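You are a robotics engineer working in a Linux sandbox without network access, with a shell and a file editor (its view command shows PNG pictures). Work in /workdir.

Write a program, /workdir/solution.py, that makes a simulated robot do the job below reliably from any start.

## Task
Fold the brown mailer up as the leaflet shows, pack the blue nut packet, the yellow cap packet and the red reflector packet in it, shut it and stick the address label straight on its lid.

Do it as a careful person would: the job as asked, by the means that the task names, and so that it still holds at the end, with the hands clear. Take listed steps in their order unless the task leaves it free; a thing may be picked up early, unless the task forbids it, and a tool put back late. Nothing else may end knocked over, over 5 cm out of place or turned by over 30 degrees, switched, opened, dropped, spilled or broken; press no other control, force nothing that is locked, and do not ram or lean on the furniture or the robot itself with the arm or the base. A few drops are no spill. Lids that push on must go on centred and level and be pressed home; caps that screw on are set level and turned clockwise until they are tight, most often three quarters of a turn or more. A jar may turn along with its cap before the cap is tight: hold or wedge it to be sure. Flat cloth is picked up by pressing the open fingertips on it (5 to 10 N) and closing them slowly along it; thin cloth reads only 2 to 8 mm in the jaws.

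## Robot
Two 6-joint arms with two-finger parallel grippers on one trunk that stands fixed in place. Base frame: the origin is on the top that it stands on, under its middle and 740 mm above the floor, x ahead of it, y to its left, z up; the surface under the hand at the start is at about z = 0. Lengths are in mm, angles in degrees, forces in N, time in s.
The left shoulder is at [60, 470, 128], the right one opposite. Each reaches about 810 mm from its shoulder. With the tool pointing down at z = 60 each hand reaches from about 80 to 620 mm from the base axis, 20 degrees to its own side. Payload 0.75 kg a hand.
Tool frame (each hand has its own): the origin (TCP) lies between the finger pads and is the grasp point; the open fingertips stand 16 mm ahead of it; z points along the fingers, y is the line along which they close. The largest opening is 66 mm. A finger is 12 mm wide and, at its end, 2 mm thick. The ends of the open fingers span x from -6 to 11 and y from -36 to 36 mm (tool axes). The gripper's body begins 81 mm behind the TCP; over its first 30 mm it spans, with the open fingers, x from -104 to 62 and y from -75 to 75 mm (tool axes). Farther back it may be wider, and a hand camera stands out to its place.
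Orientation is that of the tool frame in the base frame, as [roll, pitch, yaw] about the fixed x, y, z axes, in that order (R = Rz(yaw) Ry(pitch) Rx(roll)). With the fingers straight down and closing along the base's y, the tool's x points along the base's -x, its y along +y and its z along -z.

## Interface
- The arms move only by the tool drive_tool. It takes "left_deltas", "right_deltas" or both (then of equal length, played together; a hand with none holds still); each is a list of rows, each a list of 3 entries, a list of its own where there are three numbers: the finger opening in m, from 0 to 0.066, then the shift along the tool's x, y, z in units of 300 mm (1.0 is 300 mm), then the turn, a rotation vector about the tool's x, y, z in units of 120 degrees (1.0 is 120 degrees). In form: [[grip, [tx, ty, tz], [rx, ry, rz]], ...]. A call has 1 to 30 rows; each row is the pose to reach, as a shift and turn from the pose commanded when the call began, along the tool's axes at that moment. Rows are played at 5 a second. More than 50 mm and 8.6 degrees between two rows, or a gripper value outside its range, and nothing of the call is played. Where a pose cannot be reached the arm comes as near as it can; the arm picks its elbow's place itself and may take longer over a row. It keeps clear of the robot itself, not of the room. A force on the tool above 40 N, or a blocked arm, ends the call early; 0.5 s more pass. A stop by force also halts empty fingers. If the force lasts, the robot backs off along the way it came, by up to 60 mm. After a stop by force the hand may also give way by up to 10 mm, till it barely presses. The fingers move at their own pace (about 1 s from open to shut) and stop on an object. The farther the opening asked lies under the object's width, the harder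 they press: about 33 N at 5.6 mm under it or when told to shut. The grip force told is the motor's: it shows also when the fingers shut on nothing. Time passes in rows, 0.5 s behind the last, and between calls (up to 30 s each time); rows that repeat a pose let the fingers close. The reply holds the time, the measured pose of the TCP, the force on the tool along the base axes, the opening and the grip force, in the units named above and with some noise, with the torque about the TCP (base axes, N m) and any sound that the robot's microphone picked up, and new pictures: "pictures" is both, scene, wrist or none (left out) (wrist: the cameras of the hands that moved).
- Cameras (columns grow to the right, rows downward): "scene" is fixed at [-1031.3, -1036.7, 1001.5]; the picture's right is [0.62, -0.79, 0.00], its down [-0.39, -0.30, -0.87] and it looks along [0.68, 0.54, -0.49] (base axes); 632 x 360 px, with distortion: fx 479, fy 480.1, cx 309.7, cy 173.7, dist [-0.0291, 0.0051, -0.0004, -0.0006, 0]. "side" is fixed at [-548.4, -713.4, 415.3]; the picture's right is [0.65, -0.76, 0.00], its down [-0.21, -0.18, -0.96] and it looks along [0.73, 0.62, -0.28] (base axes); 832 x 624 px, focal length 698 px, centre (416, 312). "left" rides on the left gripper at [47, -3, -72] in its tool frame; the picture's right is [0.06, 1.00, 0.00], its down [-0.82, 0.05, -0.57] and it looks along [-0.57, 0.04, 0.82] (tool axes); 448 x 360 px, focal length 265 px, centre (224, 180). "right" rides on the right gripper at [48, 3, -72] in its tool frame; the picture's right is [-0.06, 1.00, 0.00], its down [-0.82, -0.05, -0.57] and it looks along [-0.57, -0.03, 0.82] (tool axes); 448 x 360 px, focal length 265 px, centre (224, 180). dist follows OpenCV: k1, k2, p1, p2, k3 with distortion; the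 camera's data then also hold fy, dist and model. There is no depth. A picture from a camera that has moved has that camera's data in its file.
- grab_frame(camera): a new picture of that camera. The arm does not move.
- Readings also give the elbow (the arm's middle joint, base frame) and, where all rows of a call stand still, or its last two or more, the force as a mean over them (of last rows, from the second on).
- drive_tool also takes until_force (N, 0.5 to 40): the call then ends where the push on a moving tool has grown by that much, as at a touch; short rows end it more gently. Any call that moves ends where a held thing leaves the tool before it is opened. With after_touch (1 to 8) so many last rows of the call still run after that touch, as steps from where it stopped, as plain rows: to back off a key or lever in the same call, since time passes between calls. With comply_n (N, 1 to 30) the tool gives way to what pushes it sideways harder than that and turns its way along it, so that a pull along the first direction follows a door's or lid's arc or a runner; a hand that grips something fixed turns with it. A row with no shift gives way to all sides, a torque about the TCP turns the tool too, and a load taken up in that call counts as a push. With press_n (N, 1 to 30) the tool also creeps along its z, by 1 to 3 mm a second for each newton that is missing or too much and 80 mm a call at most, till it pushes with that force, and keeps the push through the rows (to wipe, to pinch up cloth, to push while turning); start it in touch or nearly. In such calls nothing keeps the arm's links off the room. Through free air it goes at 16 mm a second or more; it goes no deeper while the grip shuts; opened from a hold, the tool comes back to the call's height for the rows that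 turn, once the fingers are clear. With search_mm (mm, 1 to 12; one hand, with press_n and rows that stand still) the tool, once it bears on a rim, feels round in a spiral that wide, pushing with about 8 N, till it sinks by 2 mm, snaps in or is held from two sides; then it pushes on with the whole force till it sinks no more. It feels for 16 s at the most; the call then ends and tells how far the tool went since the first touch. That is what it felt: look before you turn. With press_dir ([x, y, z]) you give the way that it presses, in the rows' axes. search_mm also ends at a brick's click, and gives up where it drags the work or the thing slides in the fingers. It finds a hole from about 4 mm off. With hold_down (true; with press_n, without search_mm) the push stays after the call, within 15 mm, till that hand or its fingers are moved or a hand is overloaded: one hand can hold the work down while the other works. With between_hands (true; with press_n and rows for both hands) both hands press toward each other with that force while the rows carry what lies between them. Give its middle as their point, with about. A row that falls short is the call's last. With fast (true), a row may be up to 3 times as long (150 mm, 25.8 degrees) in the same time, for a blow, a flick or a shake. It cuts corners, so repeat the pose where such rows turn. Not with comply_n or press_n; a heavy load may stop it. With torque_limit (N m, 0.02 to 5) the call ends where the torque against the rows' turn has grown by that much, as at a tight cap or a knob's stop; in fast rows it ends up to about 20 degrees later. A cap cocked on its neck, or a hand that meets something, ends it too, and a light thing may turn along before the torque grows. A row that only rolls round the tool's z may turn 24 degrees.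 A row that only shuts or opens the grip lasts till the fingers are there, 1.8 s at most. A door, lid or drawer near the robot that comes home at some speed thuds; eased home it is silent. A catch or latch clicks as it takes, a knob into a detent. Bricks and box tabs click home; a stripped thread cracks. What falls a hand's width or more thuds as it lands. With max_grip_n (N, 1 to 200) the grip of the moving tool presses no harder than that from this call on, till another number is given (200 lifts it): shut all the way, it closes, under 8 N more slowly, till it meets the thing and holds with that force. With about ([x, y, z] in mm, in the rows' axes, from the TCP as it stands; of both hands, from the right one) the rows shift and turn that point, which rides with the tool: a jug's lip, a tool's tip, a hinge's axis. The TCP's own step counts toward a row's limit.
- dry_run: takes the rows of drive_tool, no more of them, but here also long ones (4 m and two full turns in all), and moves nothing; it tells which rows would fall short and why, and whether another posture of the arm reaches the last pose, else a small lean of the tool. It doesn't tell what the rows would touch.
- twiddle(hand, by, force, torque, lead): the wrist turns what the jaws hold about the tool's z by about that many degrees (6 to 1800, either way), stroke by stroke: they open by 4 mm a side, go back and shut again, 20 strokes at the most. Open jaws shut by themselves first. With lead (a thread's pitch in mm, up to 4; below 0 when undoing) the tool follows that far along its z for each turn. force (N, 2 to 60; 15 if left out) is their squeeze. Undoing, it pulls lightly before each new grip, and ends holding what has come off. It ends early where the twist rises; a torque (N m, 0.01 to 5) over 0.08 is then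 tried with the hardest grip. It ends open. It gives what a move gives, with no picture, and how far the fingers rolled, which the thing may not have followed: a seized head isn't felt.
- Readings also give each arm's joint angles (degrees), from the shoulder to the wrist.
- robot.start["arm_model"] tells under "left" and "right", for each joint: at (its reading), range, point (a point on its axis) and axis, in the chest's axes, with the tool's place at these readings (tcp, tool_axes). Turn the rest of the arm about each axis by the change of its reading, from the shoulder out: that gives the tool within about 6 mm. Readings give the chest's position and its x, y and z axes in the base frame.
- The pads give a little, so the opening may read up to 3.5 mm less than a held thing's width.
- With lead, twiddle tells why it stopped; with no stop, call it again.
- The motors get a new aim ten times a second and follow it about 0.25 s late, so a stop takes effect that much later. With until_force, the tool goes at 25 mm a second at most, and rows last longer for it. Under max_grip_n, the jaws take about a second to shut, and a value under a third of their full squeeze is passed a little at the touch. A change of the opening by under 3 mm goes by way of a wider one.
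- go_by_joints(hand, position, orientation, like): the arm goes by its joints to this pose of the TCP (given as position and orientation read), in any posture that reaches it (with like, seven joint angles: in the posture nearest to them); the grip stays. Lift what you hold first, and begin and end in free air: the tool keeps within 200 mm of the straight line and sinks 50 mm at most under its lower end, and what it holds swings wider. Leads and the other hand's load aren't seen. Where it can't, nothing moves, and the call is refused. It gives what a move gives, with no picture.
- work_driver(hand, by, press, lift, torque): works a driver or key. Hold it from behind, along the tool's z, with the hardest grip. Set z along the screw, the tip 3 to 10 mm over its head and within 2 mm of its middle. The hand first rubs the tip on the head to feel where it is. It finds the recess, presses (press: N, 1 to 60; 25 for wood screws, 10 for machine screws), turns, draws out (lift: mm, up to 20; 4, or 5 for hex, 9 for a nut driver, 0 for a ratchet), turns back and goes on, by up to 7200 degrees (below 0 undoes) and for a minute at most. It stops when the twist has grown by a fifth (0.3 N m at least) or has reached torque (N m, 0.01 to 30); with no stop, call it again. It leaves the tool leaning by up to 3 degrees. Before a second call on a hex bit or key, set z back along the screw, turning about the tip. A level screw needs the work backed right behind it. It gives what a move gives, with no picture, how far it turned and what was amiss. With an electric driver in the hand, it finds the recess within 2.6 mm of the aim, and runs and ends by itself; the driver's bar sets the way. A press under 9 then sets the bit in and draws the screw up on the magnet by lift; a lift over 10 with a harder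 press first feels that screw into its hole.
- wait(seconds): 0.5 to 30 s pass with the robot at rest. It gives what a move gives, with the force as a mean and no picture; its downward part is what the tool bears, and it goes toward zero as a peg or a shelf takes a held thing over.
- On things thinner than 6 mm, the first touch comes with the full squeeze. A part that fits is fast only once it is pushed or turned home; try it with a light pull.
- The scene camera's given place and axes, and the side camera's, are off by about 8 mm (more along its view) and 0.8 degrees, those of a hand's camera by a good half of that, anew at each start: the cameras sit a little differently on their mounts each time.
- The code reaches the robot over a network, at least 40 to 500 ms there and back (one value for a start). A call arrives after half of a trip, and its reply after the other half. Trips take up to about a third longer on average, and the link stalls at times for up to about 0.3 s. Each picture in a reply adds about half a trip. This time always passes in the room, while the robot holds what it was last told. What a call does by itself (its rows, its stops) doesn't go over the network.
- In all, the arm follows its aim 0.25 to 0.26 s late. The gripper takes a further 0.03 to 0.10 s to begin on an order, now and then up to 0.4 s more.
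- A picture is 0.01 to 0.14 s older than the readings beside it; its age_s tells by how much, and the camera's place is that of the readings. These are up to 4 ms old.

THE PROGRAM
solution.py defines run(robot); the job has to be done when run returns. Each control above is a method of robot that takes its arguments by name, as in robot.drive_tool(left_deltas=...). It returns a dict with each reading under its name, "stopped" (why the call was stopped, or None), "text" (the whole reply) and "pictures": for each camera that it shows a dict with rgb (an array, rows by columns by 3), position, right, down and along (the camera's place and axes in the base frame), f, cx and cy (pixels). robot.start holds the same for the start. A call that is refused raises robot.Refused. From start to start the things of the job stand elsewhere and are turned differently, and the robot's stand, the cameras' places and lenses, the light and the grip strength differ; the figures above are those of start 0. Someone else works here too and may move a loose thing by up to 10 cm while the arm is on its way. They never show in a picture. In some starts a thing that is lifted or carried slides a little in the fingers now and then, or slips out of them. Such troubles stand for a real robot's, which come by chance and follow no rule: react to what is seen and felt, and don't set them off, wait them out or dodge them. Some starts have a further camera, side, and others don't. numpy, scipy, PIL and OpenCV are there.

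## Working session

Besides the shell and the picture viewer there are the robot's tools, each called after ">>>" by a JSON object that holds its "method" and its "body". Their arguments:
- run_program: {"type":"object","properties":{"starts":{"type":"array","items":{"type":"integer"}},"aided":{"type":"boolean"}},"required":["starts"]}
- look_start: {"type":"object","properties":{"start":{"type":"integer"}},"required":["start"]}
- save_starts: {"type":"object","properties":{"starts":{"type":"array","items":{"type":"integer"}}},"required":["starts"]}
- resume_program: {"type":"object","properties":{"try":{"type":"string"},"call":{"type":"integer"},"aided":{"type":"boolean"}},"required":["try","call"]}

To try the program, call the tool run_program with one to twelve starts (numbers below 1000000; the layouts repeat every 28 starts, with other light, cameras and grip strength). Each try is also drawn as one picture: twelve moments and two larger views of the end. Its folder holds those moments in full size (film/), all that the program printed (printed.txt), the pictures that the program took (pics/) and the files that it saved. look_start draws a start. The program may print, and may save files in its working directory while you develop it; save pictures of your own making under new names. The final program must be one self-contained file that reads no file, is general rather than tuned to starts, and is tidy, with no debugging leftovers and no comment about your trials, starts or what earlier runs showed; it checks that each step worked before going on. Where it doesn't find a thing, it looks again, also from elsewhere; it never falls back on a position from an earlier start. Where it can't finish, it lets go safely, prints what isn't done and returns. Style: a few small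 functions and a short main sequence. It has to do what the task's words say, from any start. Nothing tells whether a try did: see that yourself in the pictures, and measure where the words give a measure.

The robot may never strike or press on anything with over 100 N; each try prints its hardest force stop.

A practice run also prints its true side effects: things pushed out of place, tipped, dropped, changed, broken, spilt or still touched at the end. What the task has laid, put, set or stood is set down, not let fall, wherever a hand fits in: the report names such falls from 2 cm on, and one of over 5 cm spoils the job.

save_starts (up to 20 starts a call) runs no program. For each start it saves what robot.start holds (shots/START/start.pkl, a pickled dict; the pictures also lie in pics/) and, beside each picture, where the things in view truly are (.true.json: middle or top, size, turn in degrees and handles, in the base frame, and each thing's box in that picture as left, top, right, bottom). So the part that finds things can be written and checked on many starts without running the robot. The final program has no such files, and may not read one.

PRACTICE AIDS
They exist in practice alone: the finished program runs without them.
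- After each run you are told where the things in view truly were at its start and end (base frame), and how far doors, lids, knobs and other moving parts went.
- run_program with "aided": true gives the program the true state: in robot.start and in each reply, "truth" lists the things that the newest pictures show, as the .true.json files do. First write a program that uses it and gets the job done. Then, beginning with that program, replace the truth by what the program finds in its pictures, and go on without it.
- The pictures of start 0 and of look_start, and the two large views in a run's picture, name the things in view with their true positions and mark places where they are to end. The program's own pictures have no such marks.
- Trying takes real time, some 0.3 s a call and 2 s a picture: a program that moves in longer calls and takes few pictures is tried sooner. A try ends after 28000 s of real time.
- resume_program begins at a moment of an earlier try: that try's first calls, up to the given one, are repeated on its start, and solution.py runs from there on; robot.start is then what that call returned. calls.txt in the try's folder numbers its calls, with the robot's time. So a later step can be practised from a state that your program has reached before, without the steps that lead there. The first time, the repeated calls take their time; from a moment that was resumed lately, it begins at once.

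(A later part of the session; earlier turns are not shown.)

```bash
cd /workdir; wc -l dev/*.py
```

```text
  184 dev/arm.py
   67 dev/box.py
   81 dev/chk.py
  100 dev/dbg.py
   61 dev/dry.py
    9 dev/dryx.py
  415 dev/fold.py
  121 dev/geo.py
  174 dev/goods.py
  169 dev/hands.py
   53 dev/main.py
   15 dev/mont.py
   37 dev/off.py
  341 dev/see.py
   18 dev/t.py
    6 dev/var.py
 1851 total
```

```bash
cd /workdir; cat dev/fold.py
```

```text
# ---------------------------------------------------------------- folding

SURVEY = {'left': ((270, 100, 250, 60), (170, 340, 330, 90), (260, 380, 240, 15), (160, 350, 340, 165), (175, 160, 250, -165)),
          'right': ((310, -130, 240, 75), (180, -90, 330, 165), (260, -20, 270, 110), (215, 50, 320, -45))}


def survey(rig, box):
    """Finds the flat blank, and learns from it where the hands truly are."""
    box.place[:] = 150, 100, 0
    seen = search(box, [rig.scene()], 250, 180) > .7
    if not seen:
        box.place[:] = 150, 100, 0
    for arm in rig.arms:
        watch(rig, box, arm)
    if not seen and search(box, rig.views(rig.left), 250, 180) < .7:
        raise Trouble('the flat mailer is not to be seen')
    views = []
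    for arm in rig.arms:
        for *eye, heading in SURVEY[arm.side]:
            travel(rig, arm, looking(arm, eye, apply(box.pose, (60, 0, 0)), heading), grip=OPEN, over=0)
            views += rig.views(arm)
        watch(rig, box, arm)
        rig.grip(arm, 12)
        views += rig.views(arm)
        rig.grip(arm, OPEN)
    calibrate(rig.arms, box, views)
    for arm in rig.arms:
        arm.aim = arm.aim._replace(pose=arm.pose)
    if support(box, views)[1] < .8:
        raise Trouble('the pictures of the flat mailer do not agree')


def lever(rig, arm, crease, length, s, top):
    """One finger presses beside a flat flap's crease, the other takes its edge, and the hand rolls."""
    def span(tilt, gap, z=2.5):
        return crease @ hand((-3.5, 0, z), 180, tilt, finger=s * gap / 2, roll=90 - 90 * s)
    gap, tilt = length + 3, 2.8
    rig.go(arm, span(tilt, length + 7, 14), span(tilt, length + 7, 8), mm=12, free=True)
    arm.bearing = 20 * s
    rig.go(arm, span(tilt, length + 7), (span(tilt, length + 7), -16 * UP), mm=3)
    bear(rig, arm, 22)
    try:
        rig.go(arm, *[span(tilt, gap)] * 6, grip=length - 14, max_grip_n=8)
        bear(rig, arm, 22)
        for goal in (-10, -22, -35, -top):
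            if arm.gap < length - 4:
                break
            tilt = goal
            rig.go(arm, span(tilt, gap), degrees=2)
            bear(rig, arm, 22, 1)
        rig.go(arm, (span(tilt / 2, gap), -10 * UP), degrees=3)
    except Stopped:
        pass
    rig.go(arm, (span(tilt / 2, OPEN, 9), 0 * UP), *[span(tilt / 2, OPEN, 9)] * 2, span(tilt / 2, OPEN, 50), grip=OPEN, max_grip_n=200)
    arm.bearing = 0
    return tilt


def prise(rig, box, name, crease, length, s, top):
    """Breaks a flat flap's crease, so that its edge stands off the table."""
    for _ in range(5):
        if box.angles[name] > 11:
            return
        approach(rig, box, rig.left, crease @ hand((-3.5, 0, 22), 180, 2.8, finger=s * (length + 7) / 2, roll=90 - 90 * s),
                 grip=length + 7, over=40 if apart(rig.left.goal, box.pose @ crease) < 90 else 120)
        tilt = lever(rig, rig.left, box.pose @ crease, length, s, top)
        box.expect(10, **{name: max(-tilt * .48, 0)})
        if not look(rig, box):
            inspect(rig, box)
    if box.angles[name] <= 11:
        raise Trouble(f'the {name} flap would not lift')


def in_plane(point, inward, s):
    """The tool in a flat panel's plane, its fingertips at point."""
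    return hand((*point, CARD / 2), inward, 90, roll=90 - 90 * s)


def local(box, panel, **angles):
    return inv(box.pose) @ box.frame(panel, **angles)


def drag(rig, box, place):
    """Each hand presses its fingertips on the flat blank, and together they draw it to a place."""
    def hold(arm, at):
        point, heading, tilt = ((50, 60, CARD), 110, 0) if arm is rig.left else ((150, -85, CARD), 85, 30)
        return hand(apply(planar(*at), point), heading, tilt)

    def pull(arm, path):
        spots = [hold(arm, at) for at in path]
        return [(B, 7.5 * unit(B[:3, 3] - A[:3, 3]) - 13 * UP) for A, B in zip(spots, spots[1:])]
    for slack in (1, 1, 1.3, 1.6, 2):
        if np.all(np.abs(box.place - place) < np.array([10, 8, 3.5]) * slack):
            return
        for arm in rig.arms:
            press(rig, arm, hold(arm, box.place), 11)
        path = np.linspace(box.place, place, int(np.max(np.abs(box.place - place) / (6, 6, 2))) + 3)
        box.place[:] = place
        rig.move({arm: pull(arm, path) for arm in rig.arms})
        let_up(rig, *rig.arms, mm=60)
        watch(rig, box, rig.right)
        if not look(rig, box):
            inspect(rig, box)
    raise Trouble('the blank would not slide')


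def front_wall(rig, box):
    """Lifts the front wall where its ears pass the robot's post, and folds it far over: it springs back."""
    arm, grasp = rig.left, in_plane((-VAR[0], 45), 0, 1)

    def at(angle):
        return box.frame('front', front=angle) @ grasp

    def flattening(angle):
        return box.frame('front', front=angle) @ hand((-VAR[0], 45, 0), 0, angle - 42, finger=-5)
    drag(rig, box, (88, 216, 2))
    prise(rig, box, 'front', planar(-56.5, 45, 180), 59, 1, 38)
    first = max(box.angles['front'], 36)
    pinch(rig, box, arm, local(box, 'front', front=first) @ grasp, 44, 30, 90, check=False, side=(-28, 0, 3))
    box.expect(15, front=55)
    rig.go(arm, *[at(a) for a in steps(first, 130, 5)], push=-2 * UP)
    rig.go(arm, *[(flattening(132), -4 * UP, 10)] * 2, (flattening(140), -12 * UP), (flattening(144), box.way(4, 0, -18)), degrees=3)
    for angle in (147, 150, 153, 156, 159):
        if arm.force[2] < VAR[1]:
            rig.go(arm, (flattening(angle), box.way(8, 0, -20)))
    box.expect(8, front=84)
    rig.go(arm, (flattening(132), 0 * UP), *[(at(a), None, 0) for a in steps(125, 88, 6)])
    box.place[:] = 47, 211, 5
    rig.go(arm, at(88), mm=8, degrees=2)
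    release(rig, arm, 40, 25)


def back_wall(rig, box):
    """Draws the tuck flap over the base, which folds the back wall, while the other hand holds the blank down."""
    arm, grasp = rig.left, in_plane((252, -10), 180, -1)

    def at(back, lid, tuck):
        return box.frame('tuck', back=back, lid=lid, tuck=tuck) @ grasp
    if box.angles['back'] < 10:
        prise(rig, box, 'tuck', planar(225, 0, 0), 52, -1, 45)
    press(rig, rig.right, box.pose @ hand((25, -172, CARD), 120, 33), 25)
    first = box.angles['back']
    lift = [at(a, np.interp(a, (0, 30), (0, 12)), np.interp(a, (0, 40, 110, 140), (56, 30, 10, 5))) for a in steps(first, 144, 4)]
    pinch(rig, box, arm, inv(box.pose) @ lift[0], 52, 30, 90 + 2 * first, check=False, side=None if first > 10 else (20, 0, 5))
    box.expect(8, back=76, lid=2, tuck=20)
    rig.go(arm, *lift, *[lift[-1]] * 2, mm=15)
    rig.go(arm, *[at(a, np.interp(a, (78, 144), (2, 12)), np.interp(a, (78, 144), (20, 5))) for a in steps(144, 78, 5)])
    release(rig, arm, 35, 25)
    let_up(rig, rig.right, mm=120)


def grab_front(rig, box, check=True):
    pose = local(box, 'front') @ in_plane((-89, 72), -20, 1)
    return pinch(rig, box, rig.left, pose, 36, check=check)


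def grab_back(rig, box, check=True):
    """Pinches the back wall's end of the lid, from the left."""
    box.angles['back'] = max(box.angles['back'], 70)
    return pinch(rig, box, rig.left, local(box, 'back') @ aimed((103, 76, CARD / 2), (.42, 1, 0), (1, 0, 0)), 56, 80, check=check)


def grab_side(rig, box, arm, x=-15, lean=0., check=True):
    """Pinches the finished side wall on the hand's own side."""
    pose = aimed((x, SIGN[arm.side] * 94.6, 32 + 25 * lean), (-lean, 0, 1), (-1, 0, 0))
    return pinch(rig, box, arm, pose, 34, 50, 130, check)


# For each small flap the strokes that fold it: (its angle, the hand's lean outward, its lean inward, its roll).
STROKES = {
    'right_back_ear': [[(0, .9, -.1, -14), (30, .9, 0, -14), (60, .9, .28, -14), (90, .75, .55, -14), (166, .5, .8, -14)]],
    'right_front_ear': [[(0, .35, 0, -20), (60, .5, .17, 0), (164, .5, .42, 0)]],
    'left_back_ear': [[(0, 1, -.35, 20), (75, 1.1, .35, -25)], [(22, .25, .9, 100), (168, .3, .9, 100)]],
    'left_front_ear': [[(0, .3, 0, -50), (80, .4, -.12, -70), (120, .4, -.05, -80), (160, .3, .2, -90)]],
    'left_wing': [[(48, .6, .2, 0), (85, .55, .5, 0), (170, .6, 1.25, 65)]],
    'right_wing': [[(48, .6, .2, 10), (85, .6, .5, 20), (170, .8, 1.25, 75)]]}


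def sprung(angle):
    """Where a flap comes to rest that was folded to this angle."""
    return max(.545 * (angle - 8), 0)


def stroke_pose(box, flap, stroke, angle, off=3.):
    parent, crease, _, _ = PANELS[flap]
    W, (along, r) = box.frame(parent), {'front': (-78.5, 40), 'back': (78.5, 40), 'lid': (162, 37)}[parent]
    out, up, inward = W[:3, 1] * np.sign(crease[1]), W[:3, 0] * np.sign(along), W[:3, 2]
    angles, *columns = np.array(stroke).T
    lean_out, lean_in, roll = (np.interp(angle, angles, c) for c in columns)
    a, roll = np.radians([angle, roll])
    tip = (apply(W, (along, crease[1], CARD / 2)) + out * (r * np.cos(a) + off * np.sin(a))
           + inward * (r * np.sin(a) - off * np.cos(a)))
    return aimed(tip, up + out * lean_out + inward * lean_in, inward * np.sin(roll) - out * np.cos(roll))


def fold_flap(rig, box, arm, flap):
    """Pushes an ear or a wing round with the fingertips, so far that it springs back to square."""
    for stroke in STROKES[flap][-1 if box.angles[flap] > 30 else 0:]:
        def at(angle, off=3.):
            return stroke_pose(box, flap, stroke, angle, off)
        first, top = stroke[0][0], stroke[-1][0]
        outside = back(at(first, 24), 50) if first else shift(*box.way(0, SIGN[arm.side] * 25, 40)) @ at(0, 28)
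        travel(rig, arm, outside, grip=0, over=85)
        rig.go(arm, at(first, 24 - first / 2), free=True)
        box.expect(12, **{flap: sprung(top)})
        rig.go(arm, *[at(a) for a in steps(first, top, 6)], mm=8)
        rig.go(arm, *[at(a) for a in steps(top, sprung(top) - 18, 10)], back(at(sprung(top) - 18, 8), 50), mm=12)


def ears(rig, box, arm):
    holder = rig.other(arm)
    if arm is rig.right:
        held = slide(rig, box, holder, grab_front(rig, box), (217, 194, 0))
    else:
        held = slide(rig, box, holder, grab_side(rig, box, holder), (224, 54, 0))
    for wall in ('back', 'front'):
        if box.angles[f'{arm.side}_{wall}_ear'] < 72:
            fold_flap(rig, box, arm, f'{arm.side}_{wall}_ear')
    if arm is rig.right:
        stand_up(rig, box, 'front', slide(rig, box, holder, held, (213, 173, 0)))
    release(rig, holder)


def side_hand(box, s, tip, tilt, finger, roll=0):
    """The hand over a side wall, closing across it; finger: how far outward of its middle the fingertip at tip is."""
    return aimed(tip, UP + box.way(0, s, 0) * np.tan(np.radians(tilt)), (box.pose @ turn('z', roll))[:3, 0] * -1, finger * -s)


def rolling(box, s, angle, tilt=35., finger=33., roll=0):
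    """The hand whose fingertip pushes the side flap, for the sum of the flap's three angles."""
    outer, over = min(angle, 90), max(angle - 90, 0)
    side, top = SIDES[s < 0], min(over / 2, 66)
    F = box.frame(side + '_inner', **{side + '_outer': outer, side + '_top': top, side + '_inner': over - top})
    return side_hand(box, s, apply(F, (-15, s * np.interp(angle, (90, 170, 270), (200, 207, 190)), -1)), tilt, finger, roll)


def raise_side(rig, box, arm, held):
    """The holder tips the mailer, so that a finger gets under the side flap and stands it up."""
    holder, s = rig.other(arm), SIGN[arm.side]
    edge, roll = (221, 0) if s < 0 else (-100, 25)

    def tipped(share):
        return box.pose @ turn('x', s * share * np.degrees(np.arcsin(68 / (221 + abs(edge)))), (0, edge, 0))

    def at(angle):
        return rolling(box, s, angle, roll=np.interp(angle, (35, 92), (roll, 0)))
    aside, hook = shift(*box.way(0, 34, 0)), side_hand(box, s, apply(tipped(1), (-15, s * 199, -26)), 35, 33, roll)
    rig.go(holder, (holder.goal, 0 * UP), (aside if s < 0 else np.eye(4)) @ tipped(1) @ held, degrees=1.5, mm=6)
    travel(rig, arm, hook if s < 0 else aside @ hook, grip=OPEN, over=160)
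    rig.move({holder: [tipped(1) @ held], arm: [hook]}, mm=8)
    shares = np.linspace(.1, 1, 10)
    rig.move({holder: [tipped(1 - t) @ held for t in shares], arm: [blend(hook, at(35), t) for t in shares]})
    rig.go(holder, push=-8 * UP)
    box.expect(15, **{arm.side + '_outer': 40})
    rig.go(arm, *[at(a) for a in steps(35, 92, 5)], mm=10)


def astride_side(box, s, tilt, gap):
    return side_hand(box, s, apply(box.pose, (-15, s * 99.5, 33)), tilt, gap / 2)


def roll_over(rig, box, arm):
    """Rolls the standing flap over the ears, changing fingers on the way, and squeezes it into a double wall."""
    s = SIGN[arm.side]
    box.expect(15, **{arm.side + '_outer': 58, arm.side + '_top': 55, arm.side + '_inner': 42})
    rig.go(arm, *[rolling(box, s, a, np.interp(a, (90, 150), (35, 40))) for a in steps(92, 150, 5)], mm=10)
    rig.go(arm, *[(rolling(box, s, 150, 40, g / 2), None, g) for g in steps(OPEN, 0, 9)])
    rig.go(arm, rolling(box, s, 150, 18, 0), *[(rolling(box, s, 150, 18, -g / 2), None, g) for g in steps(0, OPEN, 9)])
    rig.go(arm, *[rolling(box, s, a, np.interp(a, (150, 215), (18, 0)), -33) for a in steps(150, 245, 5)], mm=10)
    rig.go(arm, *[(blend(arm.goal, astride_side(box, s, -6, 18), i / 6), None, OPEN - 8 * i) for i in range(1, 7)])
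    rig.go(arm, *[astride_side(box, s, -6, 16)] * 4, grip=0, max_grip_n=14)


def work_in(rig, box, arm, clicks):
    """Leans and rocks the squeezed wall till its two tabs click into the base. Tells whether they have."""
    s = SIGN[arm.side]
    for lean in (9, 14):
        if rig.clicks >= clicks + 2:
            break
        for tilt in (2, lean, 0):
            rig.go(arm, astride_side(box, s, tilt, arm.gap), degrees=3)
        if rig.clicks < clicks + 2 and arm.gap < 11:
            T = arm.goal
            rig.go(arm, (T, -24 * UP), T @ turn('y', -8 * s, TIP), T @ turn('y', 3 * s, TIP), T, (T, 0 * UP), degrees=3)
    return rig.clicks >= clicks + 2


def press_home(rig, box, arm, clicks):
    """Lets go of the rolled wall and presses on its top."""
    s, T, y = SIGN[arm.side], arm.goal, apply(inv(box.pose) @ arm.pose, TIP)[1]
    rig.go(arm, T, T, max_grip_n=7)
    rig.go(arm, *[(T, -10 * UP, 16)] * 3, (T, 0 * UP, 24), back(T, 50), max_grip_n=200)
    if rig.clicks < clicks + 2:
        T = side_hand(box, s, apply(box.pose, (-15, y - s * 1.5, 63)), 0, 0)
        rig.go(arm, *[shift(0, 0, 12) @ T] * 3, grip=0, free=True)
        rig.go(arm, T, (T, -22 * UP), T, mm=3)
        let_up(rig, arm)
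    if rig.clicks >= clicks + 2:
        box.locked.add(arm.side)
        box.expect(3, front=91, back=85, **{arm.side + '_' + name: angle for name, angle in
                                             (('front_ear', 90), ('back_ear', 90), ('outer', 90), ('top', 83), ('inner', 97))})


def stand_up(rig, box, wall, held, angle=92):
    """The left hand turns the front or back wall that it holds upright."""
    _, crease, axis, _ = PANELS[wall]
    rig.go(rig.left, (box.pose @ turn(axis, angle - box.angles[wall], (*crease, CARD / 2)) @ held, -7 * UP), degrees=3)
    box.expect(5, **{wall: 84})


def right_wall(rig, box):
    """The roll only goes home over upright ears, so the left hand stands up whichever wall leans."""
    holder, arm, clicks = *rig.arms, rig.clicks
    held = grab_back(rig, box)
    raise_side(rig, box, arm, held)
    stand_up(rig, box, 'back', held)
    roll_over(rig, box, arm)
    for wall, grab in (('front', grab_front), ('back', grab_back)):
        if work_in(rig, box, arm, clicks):
            break
        release(rig, holder, 80)
        stand_up(rig, box, wall, grab(rig, box, check=False))
    else:
        work_in(rig, box, arm, clicks)
    press_home(rig, box, arm, clicks)
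    release(rig, holder, 80)


def left_wall(rig, box):
    arm, holder, clicks = *rig.arms, rig.clicks
    raise_side(rig, box, arm, slide(rig, box, holder, grab_side(rig, box, holder), (240, 62, 8)))
    roll_over(rig, box, arm)
    work_in(rig, box, arm, clicks)
    press_home(rig, box, arm, clicks)
    if 'left' in box.locked:
        rig.go(arm, shift(-30, 60, 0) @ arm.goal)
        slide(rig, box, holder, inv(box.pose) @ holder.goal, (228, 54, 0))
    release(rig, holder)


def wing(rig, box, arm):
    """Breaks a wing's crease in a pinch (a push would bend the lid instead), then pushes it round."""
    holder, s, flap = rig.other(arm), SIGN[arm.side], arm.side + '_wing'

    def at(angle):
        return local(box, flap, **{flap: angle}) @ aimed((187, s * 117, CARD / 2), (1, s * .55, 0), (0, -s, 0))
    grab_side(rig, box, holder, *((-24, .4) if s > 0 else ()))
    rig.go(holder, push=-10 * UP)
    inspect(rig, box, arm)
    if box.angles[flap] < 50:
        first = box.angles[flap]
        pinch(rig, box, arm, at(first), 30, 50, 230, check=False)
        box.expect(12, **{flap: sprung(110)})
        rig.go(arm, *[box.pose @ at(a) for a in (*steps(first, 110, 5), *steps(110, 61, 6))])
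        release(rig, arm, 45, 20)
        rig.go(arm, shift(*box.way(0, s * 40, 0)) @ arm.goal)
    fold_flap(rig, box, arm, flap)
    rig.go(arm, shift(*box.way(-30, s * 40, 0)) @ arm.goal)
    release(rig, holder)
    rig.go(holder, shift(*box.way(-30, -s * 60, 0)) @ holder.goal)


def tuck(rig, box):
    """Bends the tuck flap, and by it the lid, so that the lid leans over the box."""
    arm, holder = rig.arms

    def at(lid, angle):
        return box.frame('tuck', lid=lid, tuck=angle) @ in_plane((250, 35), 210, -1)
    grab_side(rig, box, holder, -24, .4)
    rig.go(holder, push=-10 * UP)
    inspect(rig, box, arm)
    lid, first = box.angles['lid'], box.angles['tuck']
    pinch(rig, box, arm, inv(box.pose) @ at(lid, first), 44, 55, check=False)
    box.expect(10, tuck=54)
    rig.go(arm, *[at(lid, a) for a in (*steps(first, 105, 5), *steps(105, 45, 6))])
    release(rig, holder)
    rig.go(holder, shift(*box.way(-30, -60, 0)) @ holder.goal)
    watch(rig, box, holder)
    box.expect(10, lid=26)
    rig.go(arm, *[(at(a, 45), -7 * UP) for a in steps(lid, 55, 2.5)])
    rig.go(arm, *[(at(a, 56), 0 * UP) for a in steps(50, 33, 4)])
    release(rig, arm, 95, 24)


def shut(rig, box):
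    """With the right hand behind the box, one finger steers the tuck flap in, and the other presses the lid down."""
    arm, stop = rig.arms

    def astride(tip, finger, gap):
        return aimed(tip, box.way(-.27, 0, 1), box.way(0, -1, 0), finger * gap / 2)

    def closing(a):
        share = np.interp(a, (lid, level - 38), (0, 1))
        tip = apply(box.frame('tuck', lid=a, tuck=angle + (120 - angle) * share), (261, 0, 0))
        return astride(tip, -1, 44), box.way(6, 0, -2) * share
    lid, angle, level = box.angles['lid'], box.angles['tuck'], 180 - box.angles['back']
    behind = box.pose @ aimed((60, 0, 45), (.75, -.6, 1), (0, 1, 0))
    travel(rig, stop, shift(*box.way(20, -20, 50)) @ behind, grip=0, over=250)
    rig.go(stop, shift(*box.way(10, 0, 0)) @ behind, behind, mm=15)
    travel(rig, arm, shift(0, 0, 30) @ closing(lid)[0], grip=44, over=230)
    rig.go(arm, closing(lid)[0], mm=10)
    box.expect(15, lid=45, tuck=50)
    path = [closing(a) for a in steps(lid, level - 38, 2)]
    rig.move({arm: path, stop: [(behind, box.way(-3, 0, 0) * t) for t in np.linspace(0, 1, len(path))]})
    rig.go(arm, *[closing(a) for a in steps(level - 38, level - 21, 2)])
    rear = apply(arm.goal, TIP + (0, 22, 0))
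    rig.move({arm: [(astride(rear, 1, g), -2 * UP, g) for g in steps(44, OPEN, 4)], stop: [(behind, 0 * UP)]})
    spot = apply(inv(box.frame('lid', lid=level - 21)), rear) * (1, 1, 0)
    rig.go(arm, *[astride(apply(box.frame('lid', lid=a), spot), 1, OPEN) for a in steps(level - 21, level, 2)])
    rig.go(arm, push=-10 * UP)
    box.expect(15, lid=92, tuck=86, back=88)
    let_up(rig, arm, mm=90)
    rig.go(stop, shift(*box.way(20, -20, 120)) @ stop.goal)
```

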